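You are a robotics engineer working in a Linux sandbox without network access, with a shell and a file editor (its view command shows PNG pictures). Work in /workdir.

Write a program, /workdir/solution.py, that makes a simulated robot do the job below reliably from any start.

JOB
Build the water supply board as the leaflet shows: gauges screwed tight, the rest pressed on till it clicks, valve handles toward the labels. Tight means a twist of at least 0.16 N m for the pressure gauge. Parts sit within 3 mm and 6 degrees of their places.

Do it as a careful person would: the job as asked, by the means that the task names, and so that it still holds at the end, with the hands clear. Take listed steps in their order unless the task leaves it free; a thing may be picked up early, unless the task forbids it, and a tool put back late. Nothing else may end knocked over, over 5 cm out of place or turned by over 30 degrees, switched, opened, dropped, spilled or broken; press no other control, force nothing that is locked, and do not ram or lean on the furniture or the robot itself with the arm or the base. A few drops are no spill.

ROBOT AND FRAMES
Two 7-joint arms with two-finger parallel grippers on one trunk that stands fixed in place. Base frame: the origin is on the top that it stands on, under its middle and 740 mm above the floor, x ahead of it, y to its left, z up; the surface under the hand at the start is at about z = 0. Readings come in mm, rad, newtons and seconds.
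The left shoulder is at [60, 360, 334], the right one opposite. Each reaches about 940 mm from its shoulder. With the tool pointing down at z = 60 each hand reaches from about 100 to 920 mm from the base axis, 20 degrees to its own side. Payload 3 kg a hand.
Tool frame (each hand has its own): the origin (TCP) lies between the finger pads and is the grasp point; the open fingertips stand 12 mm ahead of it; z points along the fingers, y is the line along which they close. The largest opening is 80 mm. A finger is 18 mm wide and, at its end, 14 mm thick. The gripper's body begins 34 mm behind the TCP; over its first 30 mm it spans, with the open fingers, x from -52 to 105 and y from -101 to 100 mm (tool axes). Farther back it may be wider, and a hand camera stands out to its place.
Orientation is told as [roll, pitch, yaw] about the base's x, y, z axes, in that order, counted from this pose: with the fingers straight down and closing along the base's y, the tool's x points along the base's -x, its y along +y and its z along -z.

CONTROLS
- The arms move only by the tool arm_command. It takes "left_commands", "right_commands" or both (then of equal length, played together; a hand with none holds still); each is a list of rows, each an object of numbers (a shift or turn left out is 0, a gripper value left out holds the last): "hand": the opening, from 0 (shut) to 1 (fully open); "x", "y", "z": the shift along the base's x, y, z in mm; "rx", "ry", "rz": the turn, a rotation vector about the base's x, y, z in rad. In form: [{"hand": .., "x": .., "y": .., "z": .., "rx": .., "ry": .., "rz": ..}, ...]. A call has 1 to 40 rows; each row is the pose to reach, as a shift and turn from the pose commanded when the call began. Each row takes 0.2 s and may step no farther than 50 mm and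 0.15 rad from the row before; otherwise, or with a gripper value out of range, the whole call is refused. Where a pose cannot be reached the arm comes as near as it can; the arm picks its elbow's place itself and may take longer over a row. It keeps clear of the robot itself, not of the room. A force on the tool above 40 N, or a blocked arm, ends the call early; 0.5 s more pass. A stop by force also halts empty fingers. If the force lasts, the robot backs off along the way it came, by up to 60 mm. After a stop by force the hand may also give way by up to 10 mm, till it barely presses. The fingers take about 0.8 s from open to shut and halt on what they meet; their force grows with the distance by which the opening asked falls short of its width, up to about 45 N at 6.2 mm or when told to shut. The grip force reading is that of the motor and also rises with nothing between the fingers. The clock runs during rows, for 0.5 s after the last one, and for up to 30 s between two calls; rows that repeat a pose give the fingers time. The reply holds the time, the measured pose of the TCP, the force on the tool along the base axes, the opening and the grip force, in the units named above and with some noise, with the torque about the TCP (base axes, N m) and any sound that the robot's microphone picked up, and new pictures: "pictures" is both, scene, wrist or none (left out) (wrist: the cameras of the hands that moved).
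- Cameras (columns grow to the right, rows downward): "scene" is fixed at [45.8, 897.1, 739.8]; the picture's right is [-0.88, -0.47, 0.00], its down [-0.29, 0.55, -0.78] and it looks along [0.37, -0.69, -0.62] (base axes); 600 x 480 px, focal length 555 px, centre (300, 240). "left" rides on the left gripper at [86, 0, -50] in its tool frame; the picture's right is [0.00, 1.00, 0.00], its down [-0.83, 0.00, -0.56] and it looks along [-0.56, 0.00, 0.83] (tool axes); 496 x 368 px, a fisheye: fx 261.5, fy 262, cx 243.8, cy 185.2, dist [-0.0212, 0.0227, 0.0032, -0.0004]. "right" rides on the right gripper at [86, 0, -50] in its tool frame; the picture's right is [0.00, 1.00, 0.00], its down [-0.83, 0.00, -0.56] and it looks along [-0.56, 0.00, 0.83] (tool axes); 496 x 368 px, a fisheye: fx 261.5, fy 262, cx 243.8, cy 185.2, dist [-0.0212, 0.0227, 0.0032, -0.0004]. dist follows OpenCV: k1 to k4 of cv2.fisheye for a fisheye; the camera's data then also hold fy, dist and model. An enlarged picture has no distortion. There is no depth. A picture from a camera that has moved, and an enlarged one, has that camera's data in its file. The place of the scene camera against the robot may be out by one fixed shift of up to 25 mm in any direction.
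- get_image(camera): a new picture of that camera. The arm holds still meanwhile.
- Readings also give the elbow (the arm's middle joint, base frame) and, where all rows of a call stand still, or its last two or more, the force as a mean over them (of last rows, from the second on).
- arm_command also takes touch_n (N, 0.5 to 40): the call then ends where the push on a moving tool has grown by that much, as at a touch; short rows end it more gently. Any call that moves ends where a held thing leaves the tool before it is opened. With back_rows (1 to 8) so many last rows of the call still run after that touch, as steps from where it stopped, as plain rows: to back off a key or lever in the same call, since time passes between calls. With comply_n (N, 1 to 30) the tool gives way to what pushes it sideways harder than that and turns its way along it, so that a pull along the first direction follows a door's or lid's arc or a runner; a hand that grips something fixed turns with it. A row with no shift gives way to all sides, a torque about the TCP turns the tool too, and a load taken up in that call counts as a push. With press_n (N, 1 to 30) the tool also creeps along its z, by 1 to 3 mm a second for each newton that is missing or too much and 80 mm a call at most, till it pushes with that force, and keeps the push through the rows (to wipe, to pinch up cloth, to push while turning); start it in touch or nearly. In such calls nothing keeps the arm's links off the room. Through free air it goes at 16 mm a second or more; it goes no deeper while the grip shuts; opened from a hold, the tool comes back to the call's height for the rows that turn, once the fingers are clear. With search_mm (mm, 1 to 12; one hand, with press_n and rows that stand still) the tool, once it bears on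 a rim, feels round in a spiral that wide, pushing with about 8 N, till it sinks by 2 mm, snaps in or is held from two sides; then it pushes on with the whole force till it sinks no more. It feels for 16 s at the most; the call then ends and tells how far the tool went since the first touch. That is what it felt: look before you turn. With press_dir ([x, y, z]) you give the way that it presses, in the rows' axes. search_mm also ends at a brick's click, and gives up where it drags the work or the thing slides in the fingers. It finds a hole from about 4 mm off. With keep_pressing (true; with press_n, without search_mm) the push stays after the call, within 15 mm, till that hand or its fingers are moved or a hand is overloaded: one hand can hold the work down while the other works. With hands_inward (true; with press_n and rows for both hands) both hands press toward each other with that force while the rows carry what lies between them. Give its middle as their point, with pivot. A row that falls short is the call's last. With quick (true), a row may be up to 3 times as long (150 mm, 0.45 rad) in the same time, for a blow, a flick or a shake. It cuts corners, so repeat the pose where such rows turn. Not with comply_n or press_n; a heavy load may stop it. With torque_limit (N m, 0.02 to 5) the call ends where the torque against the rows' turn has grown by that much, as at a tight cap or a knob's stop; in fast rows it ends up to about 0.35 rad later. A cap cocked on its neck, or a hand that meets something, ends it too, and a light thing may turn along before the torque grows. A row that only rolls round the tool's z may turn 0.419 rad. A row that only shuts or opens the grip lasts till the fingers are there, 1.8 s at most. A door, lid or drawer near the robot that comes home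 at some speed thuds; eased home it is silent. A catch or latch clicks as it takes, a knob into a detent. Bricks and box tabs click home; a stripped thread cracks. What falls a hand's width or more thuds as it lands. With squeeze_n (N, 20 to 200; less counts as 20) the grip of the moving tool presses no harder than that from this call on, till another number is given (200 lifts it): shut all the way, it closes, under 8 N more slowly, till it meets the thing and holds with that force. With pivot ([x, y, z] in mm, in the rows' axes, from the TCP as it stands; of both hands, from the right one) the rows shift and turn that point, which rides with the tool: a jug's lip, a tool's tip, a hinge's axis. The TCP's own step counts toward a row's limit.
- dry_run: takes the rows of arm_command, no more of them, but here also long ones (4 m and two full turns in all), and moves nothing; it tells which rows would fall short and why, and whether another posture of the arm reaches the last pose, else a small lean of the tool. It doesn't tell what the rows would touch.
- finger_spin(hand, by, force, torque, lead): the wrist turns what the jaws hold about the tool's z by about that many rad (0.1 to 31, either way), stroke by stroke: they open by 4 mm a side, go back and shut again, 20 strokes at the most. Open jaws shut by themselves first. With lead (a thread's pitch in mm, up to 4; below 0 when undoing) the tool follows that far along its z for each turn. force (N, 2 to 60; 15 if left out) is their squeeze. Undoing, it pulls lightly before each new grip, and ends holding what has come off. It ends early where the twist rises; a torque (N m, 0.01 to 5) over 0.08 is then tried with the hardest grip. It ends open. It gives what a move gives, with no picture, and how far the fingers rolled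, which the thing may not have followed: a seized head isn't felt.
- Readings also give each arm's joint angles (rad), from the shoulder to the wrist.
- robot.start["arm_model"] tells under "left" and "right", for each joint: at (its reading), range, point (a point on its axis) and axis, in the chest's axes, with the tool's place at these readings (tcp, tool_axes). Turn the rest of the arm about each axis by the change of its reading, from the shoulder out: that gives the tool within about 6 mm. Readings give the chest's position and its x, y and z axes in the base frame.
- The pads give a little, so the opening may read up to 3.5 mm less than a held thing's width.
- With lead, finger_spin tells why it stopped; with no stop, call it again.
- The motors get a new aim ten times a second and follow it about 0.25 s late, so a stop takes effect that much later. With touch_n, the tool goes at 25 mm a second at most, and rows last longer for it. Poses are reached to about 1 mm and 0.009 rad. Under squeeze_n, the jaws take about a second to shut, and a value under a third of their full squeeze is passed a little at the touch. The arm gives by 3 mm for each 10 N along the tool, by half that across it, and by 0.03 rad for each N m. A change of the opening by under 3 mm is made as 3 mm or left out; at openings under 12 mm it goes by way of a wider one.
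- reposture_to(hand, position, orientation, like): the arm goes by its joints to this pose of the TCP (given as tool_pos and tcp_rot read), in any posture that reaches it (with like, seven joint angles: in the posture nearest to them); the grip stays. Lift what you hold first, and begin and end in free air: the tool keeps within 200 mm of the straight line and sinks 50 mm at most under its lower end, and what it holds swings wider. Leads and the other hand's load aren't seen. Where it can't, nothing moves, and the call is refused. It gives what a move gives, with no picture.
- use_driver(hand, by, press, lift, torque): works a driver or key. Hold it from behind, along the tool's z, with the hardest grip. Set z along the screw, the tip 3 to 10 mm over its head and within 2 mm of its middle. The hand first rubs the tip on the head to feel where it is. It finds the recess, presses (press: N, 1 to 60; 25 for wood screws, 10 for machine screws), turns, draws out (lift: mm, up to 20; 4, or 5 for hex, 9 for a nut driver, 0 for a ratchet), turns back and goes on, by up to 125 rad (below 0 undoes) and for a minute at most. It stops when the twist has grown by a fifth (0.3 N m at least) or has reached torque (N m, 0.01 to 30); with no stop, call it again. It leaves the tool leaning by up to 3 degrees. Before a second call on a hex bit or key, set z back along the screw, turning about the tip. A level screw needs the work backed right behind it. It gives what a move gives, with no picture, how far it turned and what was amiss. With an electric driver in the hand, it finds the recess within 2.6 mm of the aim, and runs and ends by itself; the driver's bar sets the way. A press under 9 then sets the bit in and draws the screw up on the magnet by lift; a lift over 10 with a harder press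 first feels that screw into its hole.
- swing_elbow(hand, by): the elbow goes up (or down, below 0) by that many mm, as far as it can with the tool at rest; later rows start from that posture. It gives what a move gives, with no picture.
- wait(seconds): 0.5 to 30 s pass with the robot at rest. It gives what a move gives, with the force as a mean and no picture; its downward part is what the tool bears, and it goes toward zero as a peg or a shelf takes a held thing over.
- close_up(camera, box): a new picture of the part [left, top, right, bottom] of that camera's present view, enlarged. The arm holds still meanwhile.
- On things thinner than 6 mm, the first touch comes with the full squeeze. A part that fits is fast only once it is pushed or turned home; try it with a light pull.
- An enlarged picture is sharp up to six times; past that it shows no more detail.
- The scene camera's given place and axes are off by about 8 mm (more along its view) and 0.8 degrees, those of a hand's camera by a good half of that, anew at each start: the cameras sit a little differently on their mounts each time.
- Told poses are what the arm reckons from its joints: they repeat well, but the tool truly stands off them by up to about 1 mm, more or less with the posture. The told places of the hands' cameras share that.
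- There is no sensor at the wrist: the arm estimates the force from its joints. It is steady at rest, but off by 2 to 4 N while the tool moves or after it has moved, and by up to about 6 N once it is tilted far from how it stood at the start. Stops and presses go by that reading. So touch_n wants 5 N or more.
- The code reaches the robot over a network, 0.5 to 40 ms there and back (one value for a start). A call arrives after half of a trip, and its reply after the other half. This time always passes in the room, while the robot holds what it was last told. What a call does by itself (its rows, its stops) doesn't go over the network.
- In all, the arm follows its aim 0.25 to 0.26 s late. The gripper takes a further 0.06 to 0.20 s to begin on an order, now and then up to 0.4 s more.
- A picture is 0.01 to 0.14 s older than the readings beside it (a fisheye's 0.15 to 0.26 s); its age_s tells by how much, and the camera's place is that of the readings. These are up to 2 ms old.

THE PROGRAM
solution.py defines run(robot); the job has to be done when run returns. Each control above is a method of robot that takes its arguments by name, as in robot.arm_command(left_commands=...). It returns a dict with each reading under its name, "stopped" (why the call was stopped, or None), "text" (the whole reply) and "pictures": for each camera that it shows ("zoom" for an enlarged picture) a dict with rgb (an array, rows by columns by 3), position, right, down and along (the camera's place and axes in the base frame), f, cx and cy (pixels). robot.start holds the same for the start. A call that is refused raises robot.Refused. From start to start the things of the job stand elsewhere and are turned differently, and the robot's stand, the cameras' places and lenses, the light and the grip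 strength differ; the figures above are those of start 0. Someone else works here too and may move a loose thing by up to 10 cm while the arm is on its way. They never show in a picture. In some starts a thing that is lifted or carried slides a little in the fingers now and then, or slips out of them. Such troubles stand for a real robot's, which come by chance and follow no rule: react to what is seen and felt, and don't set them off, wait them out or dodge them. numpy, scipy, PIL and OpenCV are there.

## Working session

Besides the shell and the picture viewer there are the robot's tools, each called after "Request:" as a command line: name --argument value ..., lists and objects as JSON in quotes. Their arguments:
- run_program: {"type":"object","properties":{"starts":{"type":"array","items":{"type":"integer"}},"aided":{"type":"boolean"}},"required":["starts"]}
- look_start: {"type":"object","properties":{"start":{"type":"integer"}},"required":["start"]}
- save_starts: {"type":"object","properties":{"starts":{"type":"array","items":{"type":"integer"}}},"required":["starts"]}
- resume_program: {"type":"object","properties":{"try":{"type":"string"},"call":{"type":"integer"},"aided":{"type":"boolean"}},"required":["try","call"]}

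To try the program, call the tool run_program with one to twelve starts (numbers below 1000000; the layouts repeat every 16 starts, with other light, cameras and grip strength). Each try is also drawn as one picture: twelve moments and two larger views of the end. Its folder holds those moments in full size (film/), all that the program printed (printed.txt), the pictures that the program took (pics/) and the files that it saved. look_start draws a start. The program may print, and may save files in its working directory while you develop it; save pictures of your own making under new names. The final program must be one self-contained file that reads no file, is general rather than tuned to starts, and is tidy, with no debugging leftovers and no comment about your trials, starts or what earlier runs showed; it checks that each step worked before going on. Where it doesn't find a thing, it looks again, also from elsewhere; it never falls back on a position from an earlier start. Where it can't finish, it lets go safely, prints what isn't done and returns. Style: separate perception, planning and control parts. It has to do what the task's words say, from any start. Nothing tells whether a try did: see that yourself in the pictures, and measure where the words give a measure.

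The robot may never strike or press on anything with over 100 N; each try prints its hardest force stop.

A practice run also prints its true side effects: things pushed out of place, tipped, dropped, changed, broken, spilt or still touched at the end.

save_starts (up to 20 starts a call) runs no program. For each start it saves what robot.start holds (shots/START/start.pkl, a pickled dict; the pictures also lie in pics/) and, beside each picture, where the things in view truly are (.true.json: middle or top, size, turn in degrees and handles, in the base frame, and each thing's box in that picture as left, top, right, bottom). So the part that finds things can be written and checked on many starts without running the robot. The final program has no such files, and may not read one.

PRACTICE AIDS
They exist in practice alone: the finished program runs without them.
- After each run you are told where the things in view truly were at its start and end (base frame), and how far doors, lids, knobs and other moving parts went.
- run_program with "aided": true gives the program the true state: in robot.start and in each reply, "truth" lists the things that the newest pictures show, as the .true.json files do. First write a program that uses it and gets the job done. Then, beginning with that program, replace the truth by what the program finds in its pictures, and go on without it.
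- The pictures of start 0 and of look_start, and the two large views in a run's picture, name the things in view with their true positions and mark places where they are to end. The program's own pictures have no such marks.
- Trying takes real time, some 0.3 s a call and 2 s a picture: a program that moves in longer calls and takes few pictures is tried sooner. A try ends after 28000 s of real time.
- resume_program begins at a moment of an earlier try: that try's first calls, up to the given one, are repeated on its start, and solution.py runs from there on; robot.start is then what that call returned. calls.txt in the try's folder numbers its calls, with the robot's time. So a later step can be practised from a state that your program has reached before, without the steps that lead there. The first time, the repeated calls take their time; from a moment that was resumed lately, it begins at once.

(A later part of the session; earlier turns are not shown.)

```bash
cd /workdir; cat src/00_head.py src/10_geometry.py src/20_models.py
```

```text
"""Builds the water supply board: headers into their clips, then end stops and gauges, then valves.

Lengths are in mm, angles in rad and poses are 4 x 4 matrices in the base frame.
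The file runs from the general to the particular: geometry, models, perception, planning, control, job.
"""
import copy
import itertools
from dataclasses import dataclass, field, replace
from functools import lru_cache

import cv2
import numpy as np
from scipy.sparse.csgraph import dijkstra
from scipy.spatial.transform import Rotation


# ======================================================================================================
# Geometry
# ======================================================================================================

EX, EY, UP = np.eye(3)
DEG = np.pi / 180


def unit(v):
    v = np.asarray(v, float)
    return v / (np.linalg.norm(v, axis=-1, keepdims=True) + 1e-12)


def pose(position=(0, 0, 0), axes=None):
    T = np.eye(4)
    T[:3, 3] = position
    if axes is not None:
        T[:3, :3] = axes
    return T


def shift(x=0.0, y=0.0, z=0.0):
    return pose((x, y, z))


def turn(axis, angle):
    return pose(axes=Rotation.from_rotvec(np.asarray(axis, float) * angle).as_matrix())


def nudge(six):
    """The pose of a shift and a rotation vector."""
    return pose(six[:3], Rotation.from_rotvec(six[3:6]).as_matrix())


def axes_from(z, x):
    """Axes with this z, and with x as near as can be to the given one."""
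    z = unit(z)
    x = unit(x - z * np.dot(x, z))
    return np.stack([x, np.cross(z, x), z], 1)


def inverse(T):
    return pose(-T[:3, :3].T @ T[:3, 3], T[:3, :3].T)


def carry(T, points):
    """Points moved by a pose, or by each pose of a stack."""
    points = np.asarray(points, float)
    if points.ndim == 1:
        return T[..., :3, :3] @ points + T[..., :3, 3]
    return points @ np.swapaxes(T[..., :3, :3], -1, -2) + T[..., None, :3, 3]


def heading(direction):
    return np.arctan2(direction[1], direction[0])


def angle_between(a, b):
    return np.arccos(np.clip(unit(a) @ unit(b), -1, 1))


def difference(A, B):
    """The shift and the rotation vector, in base axes, that lead from pose A to pose B."""
    return B[:3, 3] - A[:3, 3], Rotation.from_matrix(B[:3, :3] @ A[:3, :3].T).as_rotvec()


def roll_pitch_yaw(T):
    yaw = heading(T[:3, 0])
    R = turn(UP, -yaw) @ T
    return np.array([np.arctan2(-R[1, 2], R[1, 1]), np.arctan2(-R[2, 0], R[0, 0]), yaw])


def ramp(value, low, high):
    return np.clip((value - low) / (high - low), 0, 1)


@dataclass
class Solid:
    """A convex piece: its corners give its outline, a box or a cylinder round it gives its bulk."""
    colour: str
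    corners: np.ndarray
    frame: np.ndarray
    half: np.ndarray
    is_round: bool

    def moved(self, T):
        return Solid(self.colour, carry(T, self.corners), T @ self.frame, self.half, self.is_round)

    def skin(self, spacing):
        """Points spread over the surface of the bulk."""
        ticks = [np.linspace(-h, h, int(np.ceil(2 * h / spacing)) + 1) for h in self.half]
        grid = np.stack(np.meshgrid(*ticks), -1).reshape(-1, 3)
        grid = grid[np.isclose(np.abs(grid), self.half).any(1)]
        if self.is_round:
            grid[:, :2] = unit(grid[:, :2]) * np.abs(grid[:, :2]).max(1, keepdims=True)
        return carry(self.frame, grid)


def block(colour, x, y, z):
    """A box given by its extent along each axis."""
    low, high = np.array([x, y, z], float).T
    return Solid(colour, np.array(list(itertools.product(x, y, z)), float), pose((low + high) / 2),
                 (high - low) / 2, False)


def lathe(colour, *profile, sides=24):
    """A solid of revolution about z, given by (z, radius) pairs."""
    angles = (np.arange(sides) + 0.5) * 2 * np.pi / sides
    corners = np.array([(r * np.cos(a), r * np.sin(a), z) for z, r in profile for a in angles])
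    heights, radii = np.array(profile, float).T
    half = np.array([radii.max(), radii.max(), np.ptp(heights) / 2])
    return Solid(colour, corners, shift(z=heights.min() + half[2]), half, True)


class Body:
    """A union of solids."""

    def __init__(self, solids):
        self.solids = list(solids)
        self.frames = np.array([s.frame for s in self.solids]).reshape(-1, 4, 4)
        self.halves = np.array([s.half for s in self.solids]).reshape(-1, 3)
        self.is_round = np.array([s.is_round for s in self.solids], bool)
        self.centres = self.frames[:, :3, 3]

    def __add__(self, other):
        return Body(self.solids + other.solids)

    def moved(self, T):
        return Body(s.moved(T) for s in self.solids)

    def grown(self, border):
        return Body(replace(s, half=s.half + border) for s in self.solids)

    def near(self, point, reach):
        gaps = np.linalg.norm(self.centres - point, axis=1) - np.linalg.norm(self.halves, axis=1)
        return Body(itertools.compress(self.solids, gaps < reach))

    def corners(self):
        return np.concatenate([s.corners for s in self.solids])

    def skin(self, spacing):
        return np.concatenate([s.skin(spacing) for s in self.solids])

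    def distance(self, points, reach=60.0):
        """The signed distance from each point to the bulk; exact up to reach."""
        flat = np.ascontiguousarray(points.reshape(-1, 3).T, np.float32)
        nearest = np.full(flat.shape[1], reach, np.float32)
        extents = np.einsum('kij,kj->ki', np.abs(self.frames[:, :3, :3]), self.halves) + reach
        low, high = (self.centres - extents).astype(np.float32), (self.centres + extents).astype(np.float32)
        for k in np.flatnonzero(((high > flat.min(1, initial=np.inf)) & (low < flat.max(1, initial=-np.inf))).all(1)):
            close = np.flatnonzero(((flat > low[k, :, None]) & (flat < high[k, :, None])).all(0))
            if len(close):
                axes = self.frames[k, :3, :3].T.astype(np.float32)
                x, y, z = np.abs(axes @ (flat[:, close] - self.centres[k, :, None].astype(np.float32)))
                hx, hy, hz = self.halves[k].astype(np.float32)
                gaps = np.array((np.hypot(x, y) - hx, z - hz) if self.is_round[k] else (x - hx, y - hy, z - hz))
                gap = np.sqrt((np.maximum(gaps, 0) ** 2).sum(0)) + np.minimum(gaps.max(0), 0)
                nearest[close] = np.minimum(nearest[close], gap)
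        return nearest.reshape(points.shape[:-1])

    def blocks(self, eye, points):
        """Whether the box round any solid lies between the eye and each point."""
        flat = points.reshape(-1, 3)
        rays = (flat - eye).astype(np.float32)
        hidden = np.zeros(len(flat), bool)
        for frame, half in zip(self.frames, self.halves):
            start = carry(inverse(frame), eye)
            if (np.abs(start) > half).any():
                steps = frame[:3, :3].T.astype(np.float32) @ rays.T + np.float32(1e-6)
                a, b = (((side * half - start).astype(np.float32)[:, None] / steps) for side in (-1, 1))
                entry, leave = np.minimum(a, b).max(0), np.maximum(a, b).min(0)
                hidden |= (entry < leave) & (entry < 1) & (entry > 0)
        return hidden.reshape(points.shape[:-1])


NOTHING = Body([])


# ======================================================================================================
# Models: the parts, the workplace and the robot
# ======================================================================================================

# A fitting's frame has its origin in the mouth (a gauge's: the end of the thread) and z along its axis.
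# A valve's handle stands out along x. A header's frame has its origin under its middle, z along the
# stubs and y toward the coloured end, like the board's.
STUB_Y = (48, -12, -72, -132)
PORT_Y = 118
STUB_TOP, PORT_TOP = 64, 46
ROW_X = {'red': 56, 'blue': -56}
VALVE_STUBS = {'red': (0, 2), 'blue': (0, 2, 3)}
BOARD_TOP, CLIP_FLOOR = 18, 30
GAUGE_PITCH, GAUGE_TORQUE, GAUGE_TURNS = 1.4, 0.3, 12.0
ALONG_X, ALONG_Y = turn(EY, np.pi / 2), turn(EX, -np.pi / 2)


def bar(colour, start, end):
    """A length of a header's octagonal bar."""
    radius = 14 / np.cos(np.pi / 8)
    return lathe(colour, (start, radius), (end, radius), sides=8).moved(shift(z=14) @ ALONG_Y)


def header_body(colour):
    cuts = (-172, -102, -42, 18, 83, 148)
    solids = [bar('brass', a, b) for a, b in zip(cuts, cuts[1:])] + [bar(colour, 148, 172)]
    solids += [block(colour, (-4, 4), (y - 10, y + 10), (28, 28.2)) for y in (83, 18, -42, -102)]
    solids.append(lathe('brass', (28, 11), (PORT_TOP, 11)).moved(shift(y=PORT_Y)))
    for y in STUB_Y:
        solids.append(lathe('brass', (28, 11.2), (34, 11.2), sides=6).moved(shift(y=y) @ turn(UP, np.pi / 6)))
        solids.append(lathe('copper', (34, 8), (62.5, 8), (STUB_TOP, 6.7)).moved(shift(y=y)))
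    return Body(solids)


SOCKET = [lathe('bore', (-0.1, 8), (0, 8)), lathe('grey', (0, 11.1), (2.4, 11.1)),
          lathe('brass', (2.4, 11.4), (3, 12), (22, 12))]


def valve_body(colour):
    return Body(SOCKET + [lathe('brass', (22, 12), (29, 13.2), (35, 13.5), (41, 13), (46, 11)),
                          lathe('brass', (46, 10.8), (63.4, 10.8)),
                          lathe('brass', (63.4, 5.9), (78, 5.9)),
                          lathe('brass', (13, 4), (21, 4), sides=12).moved(shift(z=35) @ ALONG_X),
                          block(colour, (21.3, 29.3), (-18.3, 18.3), (29.7, 40.5))])


STOP_BODY = Body(SOCKET + [lathe('brass', (22, 12.3), (26, 12.2), (31, 8.3))])
GAUGE_BODY = Body([lathe('brass', (0, 6.4), (13, 6.4)),
                   lathe('brass', (13, 7.6), (21, 7.6)),
                   lathe('black', (21, 23), (22, 24), (43, 24), (44, 23)),
                   lathe('white', (44, 21.8), (44.1, 21.8))])


def all_round(count, *orientations):
    return [turn(UP, yaw) @ R for R in orientations for yaw in np.arange(count) * 2 * np.pi / count]


@dataclass(eq=False)
class Kind:
    """A kind of part.

    colours says how much each colour counts in recognising it; a match must reach least_score by its colours
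    and least_certainty by its outline. rests are the ways it comes to lie and leans the turns that may come
    on top. The ways to hold it are (point, width): upright is that from above by which it is fitted, grips
    close across its axis and pinches along it.
    """
    name: str
    body: Body
    colours: dict
    least_score: float
    least_certainty: float
    rests: list
    leans: list
    upright: tuple
    grips: list
    pinches: list
    is_round: bool = False

    def __post_init__(self):
        corners = self.body.corners()
        self.middle = (corners.min(0) + corners.max(0)) / 2
        self.radius = np.linalg.norm(corners - self.middle, axis=1).max()
        self.height = corners[:, 2].max()
        skin = self.body.skin(12)
        self.samples = skin[np.unique(np.round(skin / 16), axis=0, return_index=True)[1]]


def stretch(width, *heights):
    return [((0, 0, z), width) for z in heights]


STANDING, HEAD_DOWN = np.eye(4), turn(EY, np.pi)
HEADERS = {colour: Kind(f'{colour} header', header_body(colour), {'brass': 1, 'copper': 1, colour: 2}, 350, 0.3,
                        all_round(72, STANDING), [turn(EY, roll * DEG) for roll in (0, 45, -45, 97, -97)],
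                        ((0, STUB_Y[1], 50.5), 16), [((0, STUB_Y[1], 46), 16)], [])
           for colour in ROW_X}
VALVES = {colour: Kind(f'{colour} valve', valve_body(colour), {'brass': 1, colour: 3}, 140, 0.38,
                       all_round(24, *[turn(EY, 94 * DEG) @ turn(UP, side * 104 * DEG) for side in (1, -1)])
                       + all_round(12, STANDING),
                       [turn(EX, end + lean) for end in (0, np.pi) for lean in (0, 0.3, -0.3)],
                       ((0, 0, 58), 24), stretch(24, 14, 10, 6, 55, 59) + stretch(11.6, 76),
                       [((26, y, 35), 12) for y in (-10, 10)])
          for colour in ROW_X}
STOP = Kind('end stop', STOP_BODY, {'brass': 1, 'bore': 1}, 15, 0.45,
            all_round(12, ALONG_X, turn(EY, 130 * DEG)) + [STANDING, HEAD_DOWN], [],
            ((0, 0, 24), 24), stretch(24, 7, 11, 15), stretch(31, 15.5), is_round=True)
GAUGE = Kind('gauge', GAUGE_BODY, {'black': 1, 'white': 1, 'brass': 2}, 100, 0.38,
             all_round(12, ALONG_X, turn(EY, 50 * DEG)) + [STANDING, HEAD_DOWN], [],
             ((0, 0, 35), 48), stretch(48, 27, 23, 32), stretch(44, 22), is_round=True)
FITTINGS = (*VALVES.values(), GAUGE, STOP)
KINDS_OF_PART = (*HEADERS.values(), *FITTINGS)


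@dataclass(eq=False)
class Part:
    kind: Kind
    pose: np.ndarray
    certainty: float = 1.0

    @property
    def body(self):
        return self.kind.body.moved(self.pose)

    @property
    def centre(self):
        return carry(self.pose, self.kind.middle)


@dataclass(eq=False)
class Place:
    """Where a part belongs: its row, and its pose and the top of what it goes on, in that row's header."""
    name: str
    kind: Kind
    row: str
    seat: np.ndarray
    rim: float


def stub_place(kind, row, k):
    return Place(f'{kind.name} on stub {k + 1} of the {row} header', kind, row,
                 shift(0, STUB_Y[k], 42.5) @ turn(UP, np.pi), STUB_TOP)


# The leaflet's steps, in its order.
STEPS = ([Place(f'{row} header', HEADERS[row], row, np.eye(4), 20) for row in ROW_X],
         [stub_place(STOP, row, k) for row in ROW_X for k in range(4) if k not in VALVE_STUBS[row]]
         + [Place(f'gauge on the {row} header', GAUGE, row, shift(0, PORT_Y, 37), PORT_TOP) for row in ROW_X],
         [stub_place(VALVES[row], row, k) for row in ROW_X for k in VALVE_STUBS[row]])
PLACES = sum(STEPS, [])
HEADER_PLACES = {place.row: place for place in STEPS[0]}


def label(colour, x, y, length):
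    return block(colour, (x - 9, x + 9), (y - length / 2, y + length / 2), (BOARD_TOP + 0.4, BOARD_TOP + 0.5))


BOARD_LABELS = Body([label(colour if k in VALVE_STUBS[colour] else 'paper', x - 42, y, 46)
                     for colour, x in ROW_X.items() for k, y in enumerate(STUB_Y)]
                    + [label(colour, x - 36, 145, 60) for colour, x in ROW_X.items()])
BOARD_BASE = Body([block('wood', (-115, 115), (-205, 205), (0, BOARD_TOP))]
                  + [block(colour, (x - 20.5, x + 20.5), (y - 8, y + 8), (BOARD_TOP, 50))
                     for colour, x in ROW_X.items() for y in (83, -102)]
                  + [block('grey', (x - 16, x + 16), (y - 4, y + 4), (BOARD_TOP, 48))
                     for x in ROW_X.values() for y in (176.4, -176.4)])
PEGBOARD_TOP = 9
PEGBOARD_PLATE = Body([block('wood', (-133, 133), (-100, 100), (0, PEGBOARD_TOP))])
PEGBOARD = PEGBOARD_PLATE + Body(
    lathe('wood', (PEGBOARD_TOP, radius), (21, radius), sides=12).moved(shift(x, y))
    for x, radius, ys in ((-99, 7, (-66, 0, 66)), (-33, 7, (0, 66)), (33, 7, (-66, 0, 66)), (99, 16, (-66, 66)))
    for y in ys)

# The bench in the board's frame: the leaflet on its plinth, with room for how it may stand on it.
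BENCH_LOW, BENCH_HIGH = np.array([-390, -620]), np.array([460, 620])
BENCH_TOP = Body([block('', (-390, 460), (-620, 620), (-40, 0))])
LEAFLET = Body([block('grey', (208, 415), (-225, 225), (0, 62))]
               + [block('grey', (-10, 110), (-228, 228), (0, 300)).moved(shift(221, 0, 62) @ turn(EY, 27 * DEG))])
NEXT_BENCH = Body([block('grey', (520, 1200), (-1000, 1000), (0, 400))])


FINGERTIP = 12
OPEN_PADS = Body(block('black', (-8.8, 8.8), ys, (-4.6, 10.2)) for ys in ((-49.7, -40.3), (40.3, 49.7)))


def hand_body(opening):
    """The hand in the tool frame, the four solids of its fingers first."""
    solids = []
    for side in (1, -1):
        def across(a, b):
            return sorted((side * (opening / 2 + a), side * (opening / 2 + b)))
        solids += [block('grey', (-9, 9), across(0, 15), (-7, 12)), block('grey', (-11, 11), across(9, 26), (-34, -7))]
    return Body(solids + [block('grey', (-18, 18), (-101, 101), (-50, -34)),
                          block('grey', (-31, 31), (-102, 102), (-110, -50)),
                          block('grey', (-52, -24), (-19, 19), (-78, -38)),
                          block('grey', (66, 105), (-17, 17), (-84, -43)),
                          block('grey', (28, 90), (-17, 17), (-104, -72))])


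# Each arm in Craig's convention, its joint ranges, and balls (x, y, z, radius) that cover each link.
HANDS = ('left', 'right')
SIDE = {'left': 1, 'right': -1}
OTHER = {'left': 'right', 'right': 'left'}
LINK_LENGTH = (0, 0, 0, 82.5, -82.5, 0, 88)
LINK_OFFSET = (334, 0, 316, 0, 384, 0, 0)
LINK_TWIST = np.array([0, -90, 90, 90, -90, 90, 90]) * DEG
JOINT_ZERO = np.array([0, 0, 0, 0, 0, np.pi, 0])
JOINT_LOW = np.array([-2.862, -1.727, -2.862, 0.105, -2.862, -0.575, -3.647])
JOINT_HIGH = np.array([2.862, 1.727, 2.862, 3.036, 2.862, 3.124, 2.076])
JOINT_SLACK = np.array([0.08, 0.08, 0.08, 0.13, 0.08, 0.08, 0.08])
FLANGE_TO_TOOL = shift(z=207.3) @ turn(UP, np.pi)
LINK_BALLS = {
    2: [(0, 0, 65, 65), (0, 0, -65, 65), (0, -90, 0, 65), (0, -160, 0, 62)],
    3: [(0, 0, -80, 62), (30, 0, -30, 62), (82, 50, 0, 62), (82, -50, 0, 62)],
    4: [(-50, 45, 0, 62), (-82, 95, 0, 62)],
    5: [(0, 0, -220, 62), (0, 0, -165, 70), (0, 70, -110, 45), (0, -70, -110, 45), (0, 80, -55, 45),
        (0, -80, -55, 45), (0, 70, 0, 60), (0, -70, 0, 60)],
    6: [(0, 0, 0, 60), (88, 35, 0, 58), (88, -15, 0, 58)],
    7: [(0, 0, 70, 52), (0, 55, 72, 38), (0, -55, 72, 38)],
    8: [(0, y, z, radius) for y in (-80, -40, 0, 40, 80) for z, radius in ((-82, 42), (-52, 30))]
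       + [(-38, 0, -58, 28), (86, 0, -62, 30), (55, 0, -88, 28)]
       + [(0, y, -6, 24) for y in (-48, -16, 16, 48)]}
MAST = Body([block('grey', (-110, 48), (-32, 32), (0, 1000)), lathe('grey', (0, 50), (40, 50))])
ARM_FOOT = Body([lathe('grey', (0, 74), (70, 74)), lathe('grey', (70, 64), (280, 64)),
                 lathe('grey', (200, 80), (395, 80)), block('grey', (-160, 20), (-95, 95), (0, 25)),
                 block('grey', (-160, 0), (-75, 75), (25, 130))])
```

```bash
cd /workdir; cp my/src_v5/40_planning.py src/40_planning.py; cat src/25_kinematics.py src/30_vision.py
```

```text
# ======================================================================================================
# Kinematics
# ======================================================================================================

def link(joint, angle):
    """The pose of a link in the one before it, for each angle."""
    angle = np.asarray(angle, float)
    c, s, zero = np.cos(angle), np.sin(angle), np.zeros(angle.shape)
    ct, st, offset = np.cos(LINK_TWIST[joint]), np.sin(LINK_TWIST[joint]), LINK_OFFSET[joint]
    entries = [c, -s, zero, zero + LINK_LENGTH[joint], s * ct, c * ct, zero - st, zero - st * offset,
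               s * st, c * st, zero + ct, zero + ct * offset, zero, zero, zero, zero + 1]
    return np.stack(entries, -1).reshape(angle.shape + (4, 4))


def joint_signs(hand):
    return np.where(np.arange(7) % 2, (1, 1, 1, -1, 1, -1, 1), -SIDE[hand])


def arm_base(hand):
    return shift(60, 360 * SIDE[hand])


def link_poses(hand, joints):
    """The poses of the base, the seven links and the tool."""
    angles = joints * joint_signs(hand) + JOINT_ZERO
    poses = [arm_base(hand)]
    for joint in range(7):
        poses.append(poses[-1] @ link(joint, angles[..., joint]))
    return poses + [poses[-1] @ FLANGE_TO_TOOL]


def tool_pose(hand, joints):
    return link_poses(hand, joints)[-1]


def to_end(joints):
    return np.minimum(joints - JOINT_LOW, JOINT_HIGH - joints)


def postures(hand, T, count=48):
    """Joint angles that bring the tool to a pose, in closed form for a spread of last-joint angles."""
    last = np.linspace(JOINT_LOW[6], JOINT_HIGH[6], count + 2)[1:-1] * -SIDE[hand]
    wrist = inverse(arm_base(hand)) @ T @ inverse(FLANGE_TO_TOOL) @ np.linalg.inv(link(6, last))
    shoulder = np.einsum('nji,nj->ni', wrist[:, :3, :3], LINK_OFFSET[0] * UP - wrist[:, :3, 3])
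    upper, lower, crank = LINK_OFFSET[2], LINK_OFFSET[4], LINK_LENGTH[3]
    a, b = np.hypot(upper, crank), np.hypot(lower, crank)
    found = []
    with np.errstate(invalid='ignore'):
        elbow = (np.arccos((a * a + b * b - (shoulder ** 2).sum(1)) / (2 * a * b))
                 + np.arctan2(upper, crank) + np.arctan2(lower, crank) - 2 * np.pi)
        seen = carry(np.linalg.inv(link(3, np.nan_to_num(elbow)) @ link(4, 0.0)), -upper * UP)
        rise = np.arcsin(seen[:, 2] / np.hypot(shoulder[:, 0], shoulder[:, 1]))
    for sixth in np.array([rise, np.pi - rise]) - heading(shoulder.T):
        fifth = heading(seen.T) - heading(np.einsum('nij,nj->in', link(5, sixth)[:, :3, :3], shoulder))
        R = wrist[:, :3, :3] @ (link(3, elbow) @ link(4, fifth) @ link(5, sixth))[:, :3, :3].transpose(0, 2, 1)
        for k in (1, -1):
            found.append(np.stack([np.arctan2(k * R[:, 1, 2], k * R[:, 0, 2]), k * np.arccos(R[:, 2, 2].clip(-1, 1)),
                                   np.arctan2(k * R[:, 2, 1], -k * R[:, 2, 0]), elbow, fifth, sixth, last], 1))
    joints = ((np.concatenate(found) - JOINT_ZERO) * joint_signs(hand) - JOINT_LOW) % (2 * np.pi) + JOINT_LOW
    return joints[(to_end(joints) > JOINT_SLACK).all(1)]


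BALL_RADII = np.array([ball[3] for balls in LINK_BALLS.values() for ball in balls], float)
BALL_LINKS = np.array([index for index, balls in LINK_BALLS.items() for _ in balls])


def ball_centres(hand, joints):
    poses = link_poses(hand, joints)
    return np.concatenate([carry(poses[index], np.array(balls)[:, :3]) for index, balls in LINK_BALLS.items()], -2)


def arm_body(hand, joints):
    """The links of an arm, without the hand."""
    balls = zip(ball_centres(hand, joints)[BALL_LINKS < 8], BALL_RADII)
    return Body(lathe('grey', (-r, 0.45 * r), (-0.4 * r, r), (0.4 * r, r), (r, 0.45 * r), sides=8).moved(pose(centre))
                for centre, r in balls)


FINGERS_DOWN = turn(EY, np.pi)
CAMERA_MOUNT = pose((86, 0, -50), axes_from((-0.562, 0, 0.827), EY))
FEET = {hand: ARM_FOOT.moved(arm_base(hand)) for hand in HANDS}
TRUNK = MAST + FEET['left'] + FEET['right']
# The robot won't take a hand close to the columns of its arms.
COLUMNS = Body(s for foot in FEET.values() for s in foot.solids if s.is_round).grown(27)
KEEP_OFF = TRUNK + COLUMNS


# ======================================================================================================
# Perception: pictures, colours and the fitting of models
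# ======================================================================================================

@dataclass
class Calibration:
    """What is learnt about a camera: how it sits off its mount, and its colour cast."""
    offset: np.ndarray = field(default_factory=lambda: np.zeros(6))
    cast: np.ndarray = field(default_factory=lambda: np.zeros(3))


class View:
    """A hand camera's picture, with the tool's pose at the time, and the robot as it then stood in the way."""

    def __init__(self, picture, tool, calibration, cover=NOTHING):
        self.rgb = np.ascontiguousarray(picture['rgb'])
        self.tool, self.calibration, self.cover = tool, calibration, cover
        self.focal = np.array([picture['f'], picture.get('fy', picture['f'])], float)
        self.middle = np.array([picture['cx'], picture['cy']], float) - 0.5
        self.lens = picture.get('dist') if picture.get('model') == 'fisheye' else None
        self.size = np.array(self.rgb.shape[1::-1])
        self.level = np.log(np.median(self.rgb[::4, ::4, 1]) + 6.0)
        self.update()

    def update(self):
        self.frame = self.tool @ CAMERA_MOUNT @ nudge(self.calibration.offset)
        self.eye = self.frame[:3, 3]

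    def uncovered(self):
        view = copy.copy(self)
        view.cover = NOTHING
        return view

    def project(self, points):
        q = (points - self.eye) @ self.frame[:3, :3]
        if self.lens is None:
            return q[..., :2] / np.maximum(q[..., 2:], 1e-3) * self.focal + self.middle
        angle = np.minimum(np.arctan2(np.linalg.norm(q[..., :2], axis=-1), q[..., 2]), 1.6)
        radius = angle * np.polyval([*self.lens[::-1], 1], angle ** 2)
        return unit(q[..., :2]) * radius[..., None] * self.focal + self.middle

    def shows(self, points, border=2):
        uv = self.project(points)
        return ((uv >= border) & (uv <= self.size - 1 - border)).all(-1)

    def hides(self, points):
        return self.cover.blocks(self.eye, points)

    def grain(self, point):
        """The size of a pixel at that point."""
        return np.linalg.norm(point - self.eye) / self.focal[0]

    def sample(self, points, blur=0.0):
        """The colours at a two-dimensional array of points, blurred by so many pixels."""
        uv = self.project(points).astype(np.float32)
        rgb = cv2.GaussianBlur(self.rgb, (0, 0), blur) if blur > 0.5 else self.rgb
        return cv2.remap(rgb, uv[..., 0], uv[..., 1], cv2.INTER_LINEAR, borderMode=cv2.BORDER_REPLICATE)

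    def colours(self, points, blur=0.0):
        return classify(self.sample(points, blur), self.calibration.cast, self.level)


def classify(rgb, cast, level):
    """How much each pixel looks like each material, from 0 to 1."""
    logs = np.log(rgb + np.float32(6)) - cast.astype(np.float32)
    red, yellow = logs[..., 0] - logs[..., 1], logs[..., 1] - logs[..., 2]
    light = logs[..., 1] - np.float32(level)
    glare = ramp(rgb[..., 0].astype(np.float32), 235, 252)
    plain = ramp(np.hypot(red, yellow), 0.45, 0.2)
    brass = ramp(yellow - red + 0.15 * glare, 0.18, 0.42) * ramp(yellow + 0.3 * glare, 0.3, 0.5)
    return {'brass': brass,
            'bore': np.maximum(brass, ramp(light, -0.4, -1.0)),
            'copper': ramp(red, 0.3, 0.45) * ramp(yellow, 0.12, 0.3) * ramp(yellow - red, 0.35, 0.15),
            'red': ramp(red - 0.8 * yellow, 0.2, 0.5),
            'blue': ramp(-red - yellow, 0.25, 0.55),
            'wood': ramp(red + yellow, 0.15, 0.35) * ramp(red + yellow, 0.95, 0.7),
            'black': ramp(light, 0.0, -0.9) * plain,
            'white': ramp(light, -0.1, 0.5) * plain,
            'paper': ramp(red + yellow, 0.42, 0.12)}


def outlines(body, eye, project):
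    """The solids from far to near, boards first, each with the corners on its outline and their projections."""
    found = []
    depth = np.linalg.norm(body.centres - eye, axis=1) + [1e4 * (s.colour == 'wood') for s in body.solids]
    for k in np.argsort(-depth):
        solid = body.solids[k]
        flat = project(solid.corners)
        hull = cv2.convexHull(flat.astype(np.float32), returnPoints=False)[:, 0]
        found.append((solid, solid.corners[hull], flat[hull]))
    return found


def outline_points(body, others, view, spacing):
    """Points on the visible colour edges of a body: place, outward direction, colours inside and outside."""
    ahead = body.centres.mean(0) - view.eye
    axes = axes_from(ahead, view.frame[:3, 0])

    def project(points):
        q = (points - view.eye) @ axes
        return q[:, :2] / np.maximum(q[:, 2:], 1.0) * np.linalg.norm(ahead)

    drawn = outlines(body + others, view.eye, project)
    own = {id(solid) for solid in body.solids}
    points, outward, owner = [], [], []
    for k, (solid, corners, flat) in enumerate(drawn):
        if id(solid) in own and solid.colour != 'grey':
            run = np.cumsum(np.linalg.norm(np.roll(flat, -1, 0) - flat, axis=1))
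            marks = np.arange(spacing / 2, run[-1], spacing)
            side = np.searchsorted(run, marks)
            part = (run[side] - marks) / np.diff(run, prepend=0)[side]
            start, end = corners[side], corners[(side + 1) % len(corners)]
            points.append(end + (start - end) * part[:, None])
            outward.append(unit(np.cross(end - start, points[-1] - view.eye)))
            owner += [k] * len(marks)
    points, outward, owner = np.concatenate(points), np.concatenate(outward), np.array(owner)
    probes = project(np.concatenate([points - 0.2 * outward, points + 0.7 * outward]))
    front = np.full(len(probes), -1)
    for k, (_, _, flat) in enumerate(drawn):
        sides = np.roll(flat, -1, 0) - flat
        normals = np.stack([sides[:, 1], -sides[:, 0]], 1)
        front[(probes @ normals.T <= (normals * flat).sum(1)).all(1)] = k
    inner, outer = front.reshape(2, -1)
    names = np.array([solid.colour for solid, _, _ in drawn] + [''])
    keep = (inner <= owner) & (outer < owner) & (names[outer] != names[owner]) & view.shows(points, 4)
    keep &= ~view.hides(points)
    return points[keep], outward[keep], names[owner[keep]], names[outer[keep]]


@dataclass
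class Edges:
    """Outline points of a model, and where a picture shows the matching edges."""
    view: View
    points: np.ndarray
    pixels: np.ndarray
    normals: np.ndarray
    strength: np.ndarray
    noise: float

    def misfit(self, motion):
        """How far each point lies from its edge once the model has made this motion."""
        return ((self.view.project(carry(motion, self.points)) - self.pixels) * self.normals).sum(1)


DARK_RIM = 0.35  # Brass darkens toward its outline, and so looks this much smaller than it is.


def find_edges(body, others, view, span, spacing):
    """Looks for the edge of each outline point within span of it."""
    grain = view.grain(body.centres.mean(0))
    points, outward, inside, outside = outline_points(body, others, view, max(spacing, 1.5 * grain))
    if len(points) < 6:
        return None
    step, width = max(0.5 * grain, span / 12), 4
    count = int(np.ceil(span / step)) + 1
    offsets = np.arange(0.5 - count - width, count + width) * step
    seen = view.colours(points[:, None] + outward[:, None] * offsets[:, None], max(0.6, 0.6 * step / grain))
    profile = np.zeros((len(points), len(offsets)), np.float32)
    for colour, likeness in seen.items():
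        profile[inside == colour] += likeness[inside == colour]
        profile[outside == colour] -= likeness[outside == colour]
    profile[np.isin(outside, list(seen))] /= 2
    kernel = np.array([[0.15, 0.25, 0.3, 0.3, -0.3, -0.3, -0.25, -0.15]], np.float32)
    drop = cv2.filter2D(profile, -1, kernel)[:, width:width + 2 * count + 1]
    places = np.arange(-count, count + 1) * step
    best = np.argmax((drop * (1 - 0.3 * (places / places[-1]) ** 2))[:, 1:-1], 1) + 1
    before, peak, after = (drop[np.arange(len(best)), best + k] for k in (-1, 0, 1))
    between = np.clip(0.5 * (after - before) / np.maximum(2 * peak - before - after, 1e-3), -1, 1)
    edge = points + outward * (places[best] + between * step + DARK_RIM * (inside == 'brass'))[:, None]
    along = np.cross(outward, unit(points - view.eye))
    pixels = view.project(edge)
    tangent, across = view.project(edge + along) - pixels, view.project(edge + outward) - pixels
    normals = np.stack([tangent[:, 1], -tangent[:, 0]], 1)
    normals /= (normals * across).sum(1, keepdims=True)
    return Edges(view, points, pixels, normals, np.clip(peak, 0, 1), np.hypot(0.3, 0.5 * grain))


def solve(misfit, weights, scale, start, spread, rounds=3):
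    """Robust Gauss-Newton steps from start; spread says how far each unknown is expected from zero."""
    x, deltas = start.copy(), np.diag(np.minimum(spread, 1.0) * 1e-3)
    slope = np.stack([(misfit(x + d) - misfit(x)) / d.sum() for d in deltas], 1)
    for _ in range(rounds):
        residual = misfit(x)
        w = weights / (1 + (residual / scale) ** 2)
        x -= np.linalg.solve(slope.T * w @ slope + np.diag(spread ** -2.0),
                             slope.T @ (w * residual) + x / spread ** 2)
    return x


def edge_weights(edges, span):
    """The weight of each edge, and the misfit at which it counts half."""
    weights = np.concatenate([ramp(e.strength, 0.1, 0.6) / e.noise ** 2 / 6 for e in edges])
    scale = np.concatenate([np.full(len(e.points), max(e.noise, span / 4)) for e in edges])
    return weights, scale


def agreement(edges, motion):
    """The share of the outline that the picture confirms."""
    close = ramp(np.abs(edges.misfit(motion)), 3 * edges.noise + 0.3, edges.noise + 0.3)
    return float(np.mean(close * ramp(edges.strength, 0.1, 0.4)))


def fit_pose(body, T, views, others, spread, spans=(6, 4, 2.5, 1.5), axes=None):
    """Fits a body to the edges in the views, starting at pose T.

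    spread is the leeway along and about the given axes (else the base's), about the body's middle.
    Several views may each be a little off, as the arms are. Returns the pose and how well the views agree.
    """
    pivot = pose(carry(T, body.centres.mean(0)), axes)
    local = inverse(pivot) @ T
    spacing = max(1.5, np.ptp(body.corners(), axis=0).max() / 60)
    spread = np.r_[spread, np.full(2 * len(views), 0.3 if len(views) > 1 else 0.001)]

    def placed(x, k):
        return pose(views[k].frame[:3, :2] @ x[6 + 2 * k:8 + 2 * k]) @ pivot @ nudge(x) @ local

    x, score = np.zeros(len(spread)), 0.0
    for span in spans:
        found = {k: find_edges(body.moved(placed(x, k)), others, view, span, spacing) for k, view in enumerate(views)}
        edges = {k: e for k, e in found.items() if e}
        if not edges:
            break
        back = {k: inverse(placed(x, k)) for k in edges}
        x = solve(lambda y: np.concatenate([e.misfit(placed(y, k) @ back[k]) for k, e in edges.items()]),
                  *edge_weights(edges.values(), span), x, spread)
        score = np.average([agreement(e, placed(x, k) @ back[k]) for k, e in edges.items()],
                           weights=[len(e.points) for e in edges.values()])
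    return pivot @ nudge(x) @ local, score


class Plan:
    """A square of a level plane, as a grid on which pictures and models are compared."""

    def __init__(self, centre, half, step):
        self.centre, self.step, self.count = np.asarray(centre, float), step, int(np.ceil(half / step))
        ticks = np.arange(-self.count, self.count + 1) * step
        self.points = self.centre + np.stack([*np.meshgrid(ticks, ticks), np.zeros((len(ticks),) * 2)], -1)

    def cell(self, points, eye):
        """Where the rays from the eye through the points meet the grid, in cells from its middle."""
        rays = points - eye
        hits = eye[:2] + rays[..., :2] * (self.centre[2] - eye[2]) / np.minimum(rays[..., 2:], -1.0)
        return (hits - self.centre[:2]) / self.step

    def draw(self, body, eye, palette, count=None):
        """A picture of a body on the grid, with a channel for each colour of the palette."""
        count = self.count if count is None else count
        canvas = np.zeros((2 * count + 1, 2 * count + 1, len(palette)), np.uint8)
        for solid, _, flat in outlines(body, eye, lambda points: self.cell(points, eye)):
            paint = [1 if solid.colour == colour or colour == 'any' else 0 for colour in palette]
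            cv2.fillConvexPoly(canvas, np.round(np.clip(flat + count, -2000, 2000) * 16).astype(np.int32),
                               paint, shift=4)
        return canvas

    def colours(self, view):
        return view.colours(self.points, 0.4 * self.step / view.grain(self.centre))
```

```bash
cd /workdir; cat src/35_perception.py
```

```text
# ======================================================================================================
# Perception: finding the board and the parts
# ======================================================================================================

WOOD = np.array([0.19, 0.0, -0.26])
BARE_WOOD = np.stack(np.meshgrid(np.linspace(-30, -5, 12), np.linspace(-160, 160, 60), [BOARD_TOP]), -1)[:, :, 0]


def match(body, turns, plan, evidence, palette, heights=(0.0,)):
    """Tries a body in each orientation all over the plan.

    evidence holds, for each view, its eye and a picture on the plan that speaks for (above zero) or against
    each colour of the palette. heights are those tried for the body's lowest point.
    Returns (score, pose) for each orientation, best first; the score is an area.
    """
    corners = body.corners()
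    middle = (corners.min(0) + corners.max(0)) / 2
    count = int(1.35 * np.linalg.norm(corners - middle, axis=1).max() / plan.step) + 2
    padded = [cv2.copyMakeBorder(e, *[count] * 4, cv2.BORDER_CONSTANT) for _, e in evidence]
    lookups, found = {}, []
    for orientation in turns:
        rest = round((carry(orientation, middle)[2] - carry(orientation, corners)[:, 2].min()) / 2) * 2
        centred = orientation @ pose(-middle)
        placed = body.moved(pose(plan.centre) @ centred)
        maps = [cv2.matchTemplate(picture, plan.draw(placed, eye, palette, count).astype(np.float32), cv2.TM_CCORR)
                for (eye, _), picture in zip(evidence, padded)]
        best = (-np.inf, None)
        for height in heights:
            z = rest + height
            if z not in lookups:
                places = plan.points * (1, 1, 0) + z * UP
                lookups[z] = places, [(plan.cell(places, eye) + plan.count).astype(np.float32) for eye, _ in evidence]
            places, cells = lookups[z]
            total = sum(cv2.remap(m, c, None, cv2.INTER_LINEAR) for m, c in zip(maps, cells))
            _, score, _, (column, row) = cv2.minMaxLoc(total)
            score *= plan.step ** 2 / len(maps) * (1 - 0.001 * height)
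            if score > best[0]:
                best = (score, pose(places[row, column]) @ centred)
        found.append(best)
    return sorted(found, key=lambda entry: -entry[0])


def find_board(view):
    """The rough pose of the board from its wood and its coloured labels, or None."""
    plan = Plan((330, 0, BOARD_TOP), 420, 4)
    seen, palette = plan.colours(view), ('wood', 'red', 'blue')
    evidence = np.stack([seen['wood'] - 0.5, 6 * seen['red'], 6 * seen['blue'] + seen['paper']], -1)
    evidence = (evidence * view.shows(plan.points)[..., None]).astype(np.float32)
    turns = [turn(UP, yaw) for yaw in np.arange(-60, 61, 2) * DEG]
    score, T = match(BOARD_BASE + BOARD_LABELS, turns, plan, [(view.eye, evidence)], palette)[0]
    return shift(z=-T[2, 3]) @ T if score > 20000 else None


def calibrate(board, views):
    """Finds the board's pose and each camera's true pose and colour cast from views of the labels.

    The finger pads, which must be open in the views, tie each camera to its hand.

    Returns the pose and how well each view agrees with it.
    """
    cameras = list({id(view.calibration): view.calibration for view in views}.values())
    for camera in cameras:
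        wood = [np.log(view.sample(carry(board, BARE_WOOD), 1.0) + 6.0).reshape(-1, 3)
                for view in views if view.calibration is camera]
        logs = np.concatenate(wood)
        camera.cast = np.median(logs - logs[:, 1:2], axis=0) - WOOD

    def placed(x):
        for camera, offset in zip(cameras, x[4:].reshape(-1, 6)):
            camera.offset = offset.copy()
        for view in views + bare:
            view.update()
        return board @ pose(x[:3]) @ turn(UP, x[3])

    def misfit(x):
        motion = placed(x) @ back
        return np.concatenate([e.misfit(motion) for e in labels] + [e.misfit(np.eye(4)) for e in pads])

    bare = [view.uncovered() for view in views]
    spread = np.array([20, 20, 0.3, 0.1] + [5, 5, 10, 0.01, 0.01, 0.01] * len(cameras))
    x = np.r_[np.zeros(4), np.concatenate([camera.offset for camera in cameras])]
    for span in (16, 13, 9, 6, 4, 3, 2, 1.5, 1.5):
        back = inverse(placed(x))
        found = [find_edges(BOARD_LABELS.moved(placed(x)), BOARD_BASE.moved(placed(x)), view, span, 4)
                 for view in views]
        labels = [e for e in found if e]
        pads = [find_edges(OPEN_PADS.moved(view.tool), NOTHING, view, min(span, 3), 1.5) for view in bare if span < 5]
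        pads = [e for e in pads if e]
        x = solve(misfit, *edge_weights(labels + pads, span), x, spread)
    board = placed(x)
    return board, [agreement(e, board @ back) if e else 0.0 for e in found]


PART_COLOURS = ('brass', 'bore', 'copper', 'red', 'blue', 'black', 'white', 'wood')
DOUBT = 0.4


class Patch:
    """What some views show of a square of the bench, less what the known things account for."""

    def __init__(self, centre, half, step, views, known):
        self.plan, self.eyes = Plan(centre, half, step), [view.eye for view in views]
        self.evidence = []
        for view in views:
            open_to_view = view.shows(self.plan.points)
            if open_to_view.any():
                open_to_view[open_to_view] = ~view.hides(self.plan.points[open_to_view])
            self.evidence.append({colour: (likeness - np.float32(DOUBT)) * open_to_view
                                  for colour, likeness in self.plan.colours(view).items() if colour in PART_COLOURS})
        self.discount(known)

    def merge(self):
        """Lays the views together, as if all were seen from straight above."""
        stacks = {colour: np.array([evidence[colour] for evidence in self.evidence]) for colour in PART_COLOURS}
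        self.evidence = [{colour: (stack.sum(0) / (stack != 0).sum(0).clip(1, None)).astype(np.float32)
                          for colour, stack in stacks.items()}]
        self.eyes = [self.plan.centre + 1e5 * UP]
        return self

    def masks(self, body):
        for eye, evidence in zip(self.eyes, self.evidence):
            yield cv2.dilate(self.plan.draw(body, eye, ('any',)), np.ones((3, 3), np.uint8)) > 0, evidence

    def discount(self, body):
        near = body.near(self.plan.centre, 1.5 * self.plan.count * self.plan.step + 40)
        for mask, evidence in self.masks(Body(s for s in near.solids if s.colour != 'wood')):
            for picture in evidence.values():
                picture[mask] = 0

    def forget(self, body, colours):
        for mask, evidence in self.masks(body):
            for colour in colours:
                evidence[colour][mask] = -DOUBT

    def amount(self, colour):
        """The largest area of a colour that any view shows."""
        return max((evidence[colour] > 0).sum() for evidence in self.evidence) * self.plan.step ** 2

    def search(self, kind, turns):
        """The best score and pose for a kind of part in each of these orientations, best first."""
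        pictures = [(eye, np.stack([evidence[c] * weight for c, weight in kind.colours.items()], -1))
                    for eye, evidence in zip(self.eyes, self.evidence)]
        return match(kind.body, turns, self.plan, pictures, tuple(kind.colours), (0, 5, 10, 16))

    def confirms(self, part):
        """Whether a part's colours show where they should: all but white, which may lie in the shade, a little;
        and one plainly. That must be a light one, unless the outline leaves no doubt."""
        palette = tuple(part.kind.colours)
        counts, sums = np.full(len(palette), 1e-3), np.zeros(len(palette))
        for eye, evidence in zip(self.eyes, self.evidence):
            pictures = np.stack([evidence[colour] for colour in palette], -1)
            masks = self.plan.draw(part.body, eye, palette) * (pictures != 0)
            counts += masks.sum((0, 1))
            sums += (masks * (pictures + DOUBT)).sum((0, 1))
        shares = {colour: total / count for colour, total, count in zip(palette, sums, counts)
                  if count * self.plan.step ** 2 > 100 * len(self.eyes)}
        plain = [colour for colour, share in shares.items() if share > 0.5]
        return (any(colour in ('brass', 'white') or part.certainty > 0.48 for colour in plain)
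                and all(share > 0.22 for colour, share in shares.items() if colour not in ('white', 'copper')))


def settle(part, known):
    """Sets a part down on the bench or the board under it; one that is round is turned to have its x on top."""
    corners = part.body.corners()
    gaps = corners[:, 2].copy()
    for solid in known.solids:
        if solid.colour == 'wood' and not solid.is_round:
            over = (np.abs(carry(inverse(solid.frame), corners)) < solid.half - 3)[:, :2].all(1)
            gaps[over] = np.minimum(gaps, corners[:, 2] - solid.corners[:, 2].max())[over]
    if abs(gaps.min()) < 7:
        part.pose = shift(z=-gaps.min()) @ part.pose
    if part.kind.is_round:
        part.pose = part.pose @ turn(UP, heading(part.pose[2]))
    return part


def refine(part, views, known):
    """Finds how a part rests near where it is thought to be. Returns None if the views don't bear it out."""
    kind = part.kind
    patch = Patch(part.centre, 1.2 * kind.radius + 10, max(1.2, kind.radius / 60), views, known)
    near = known.near(part.centre, kind.radius + 30)
    ranked = patch.search(kind, [pose(axes=part.pose[:3, :3]) @ lean for lean in kind.leans] or kind.rests)
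    if ranked[0][0] <= 0:
        return None
    fits = [fit_pose(kind.body, T, views, near, (6, 6, 3, 0.001, 0.001, 0.3))
            for score, T in ranked[:6] if score > 0.6 * ranked[0][0]]
    score, T = ranked[0]
    for _ in range(6):
        better = patch.search(kind, [pose(axes=T[:3, :3]) @ turn(axis, side * 6 / kind.radius)
                                     for axis in np.eye(3)[:2 if kind.is_round else 3] for side in (1, -1)])[0]
        if better[0] < 1.01 * score:
            break
        score, T = better
    starts = [T, max(fits, key=lambda fit: fit[1])[0]]
    leaning = [fit_pose(kind.body, start, views, near, (6, 6, 4, 0.2, 0.2, 0.2)) for start in starts]
    doubt = 0.06 if kind in FITTINGS else 0.15
    part = Part(kind, *max(fits + [(T, agreed - doubt) for T, agreed in leaning], key=lambda fit: fit[1]))
    return settle(part, near) if part.certainty > kind.least_certainty and patch.confirms(part) else None


def clear_views(body, views, count=3):
    """The few views that together show a body best."""
    points = body.centres
    merits = np.array([(view.shows(points) & ~view.hides(points)) * unit(view.eye - points)[:, 2] ** 3
                       / view.grain(points.mean(0)) for view in views])
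    sights = unit(np.array([view.eye for view in views]) - points.mean(0))
    need, chosen = np.ones(len(points)), []
    while len(chosen) < count and (merits @ need).max() > 0:
        best = np.argmax(merits @ need)
        need[merits[best] > 0] /= 3
        merits[sights @ sights[best] > np.cos(12 * DEG)] /= 10
        merits[best] = 0
        chosen.append(views[best])
    return chosen


def find_parts(patch, views, known, kinds):
    """The parts of these kinds that a patch shows."""
    found = []
    for kind in kinds:
        last = np.inf
        for _ in range(6):
            if any(patch.amount(colour) < 50 for colour in kind.colours if colour in ROW_X):
                break
            score, T = patch.search(kind, kind.rests)[0]
            if score < kind.least_score or np.isclose(score, last):
                break
            rough, last = Part(kind, T), score
            best = clear_views(rough.body, views, 5 if kind in HEADERS.values() else 3)
            part = refine(rough, best, known) if best else None
            if part:
                known += part.body
                found.append(part)
            elif kind is not STOP:
                patch.forget(rough.body, set(kind.colours) - {'brass'})
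                continue
            patch.discount((part or rough).body)
    return found


def find_pegboard(patch, views, known):
    """The pose of the pegboard, from its wood, or None."""
    seen = patch.evidence[0]
    evidence = (np.maximum(seen['wood'], seen['brass'] / 2) * (known.distance(patch.plan.points) > 3))[..., None]
    turns = [turn(UP, yaw) for yaw in np.arange(-90, 90, 4) * DEG]
    score, T = match(PEGBOARD_PLATE, turns, patch.plan, [(patch.eyes[0], evidence)], ('wood',))[0]
    if score < 8000:
        return None
    return fit_pose(PEGBOARD_PLATE, shift(z=-T[2, 3]) @ T, clear_views(PEGBOARD.moved(T), views, 5), known,
                    (10, 10, 0.01, 1e-4, 1e-4, 0.1), (10, 6, 4, 3))[0]


def shows_spin(part, views, others):
    """Whether the views can tell how a part is turned about its axis: a valve must show them its handle."""
    if part.kind not in VALVES.values():
        return not part.kind.is_round
    colours = np.concatenate([outline_points(part.body, others, view, 1.5)[2] for view in views])
    return np.isin(colours, list(ROW_X)).sum() > 8


def likely_holds(part, tool):
    """Batches of poses that a part may have in the fingers: as thought; square to the pads and swung; or rolled."""
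    yield [part.pose]
    axis, closing, tcp = part.pose[:3, 2], tool[:3, 1], pose(tool[:3, 3])
    along = (axis @ closing) * closing
    square = unit(along if abs(axis @ closing) > 0.8 else axis - along)
    T = tcp @ turn(unit(np.cross(axis, square)), angle_between(axis, square)) @ inverse(tcp) @ part.pose
    yield [tcp @ turn(closing, swing * DEG) @ inverse(tcp) @ T for swing in (0, 20, -20, 40, -40)]
    if part.kind in VALVES.values():
        yield [T @ turn(UP, roll * DEG) for roll in range(30, 360, 30)]


SURE_HOLD = 0.42


def fit_held(part, tool, views, others):
    """The pose of a held part, which lies centred between the pads, and how well the views agree."""
    def fit(start, swing=0.2, spans=(12, 8, 5, 3, 2, 1.2)):
        axes = np.roll(axes_from(tool[:3, 1], start[:3, 2] + 0.01 * tool[:3, 2]), -1, axis=1)
        spin = 0.2 if shows_spin(Part(part.kind, start), views, others) else 0.001
        return fit_pose(part.kind.body, start, views, others, (4, 1.5, 5, 0.002, swing, spin), spans, axes)

    best = fit(part.pose, 0.002, (7, 5, 3, 2, 1.2))
    for starts in likely_holds(part, tool):
        other = max(map(fit, starts), key=lambda found: found[1])
        best = other if other[1] > best[1] + 0.05 else best
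        if best[1] > SURE_HOLD:
            break
    return best


def find_seat(bench, place, view, held=NOTHING):
    """The pose of a place as one view shows it: by the header that it is on, or else by the board's labels."""
    header = bench.fitted.get(HEADER_PLACES[place.row]) if place.kind in FITTINGS else None
    if header:
        marks, others = header.body.near(bench.seat(place)[:3, 3], 15), bench.things([header])
    else:
        marks = BOARD_LABELS.moved(bench.board)
        others = sum((part.body for part in bench.fitted.values()), BOARD_BASE.moved(bench.board))
    error, score = fit_pose(marks, np.eye(4), [view], others + held, (1.5, 1.5, 0.01, 1e-4, 1e-4, 0.003), (3, 2, 1.2))
    return (error if score > 0.25 else np.eye(4)) @ bench.seat(place)


def find_seated(kind, seat, view, others):
    """The pose of a part on its seat, where it may stand high or turned; None if the view doesn't show it."""
    spread = (0.4, 0.4, 5, 1e-4, 1e-4, 1e-4 if kind.is_round else 0.2)
    best = (None, 0.22)
    for spin, height in itertools.product((0, 16, -16) if kind in VALVES.values() else (0,), (0, 10)):
        start = shift(z=height) @ seat @ turn(UP, spin * DEG)
        T, score = fit_pose(kind.body, start, [view], others, spread, (8, 5, 3, 2, 1.2))
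        if score > best[1] + 0.02:
            best = (T, score)
    return best[0]


class Tile:
    """A square of the bench and the enlarged pictures taken of it."""

    def __init__(self, centre, half, furniture):
        self.centre, self.half, self.views = centre, half, []
        points = Plan(centre, half - 10, (half - 10) / 2.999).points.reshape(-1, 3)
        self.points = points[furniture.distance(points) > 12]
        self.times_seen = np.zeros(len(self.points))

    def holds(self, point, border=0):
        return np.abs(point - self.centre)[:2].max() < self.half + border

    def unseen(self):
        return self.points[self.times_seen < 2]

    def is_seen(self):
        return len(self.unseen()) <= 2

    def gains_by(self, view):
        """Whether an enlargement of this view would add much."""
        sight, points = view.eye - self.centre, self.unseen()
        if self.is_seen() or unit(sight)[2] < np.sin(52 * DEG) or not view.shows(self.centre, 70):
            return False
        return (all(angle_between(sight, other.eye - self.centre) > 22 * DEG for other in self.views)
                and np.mean(view.shows(points) & ~view.hides(points)) > 0.8)

    def add(self, view):
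        self.views.append(view)
        self.times_seen += view.shows(self.points) & ~view.hides(self.points)

    def parts(self, views, known, kinds):
        """The parts of these kinds that lie in the square. The views, which may be others', serve to pose them."""
        patch = Patch(self.centre, self.half + 45, 2.5, self.views[:4], known)
        return [part for part in find_parts(patch, views, known, kinds)
                if self.holds(part.centre, 10) and TRUNK.distance(part.centre) > 0]
```

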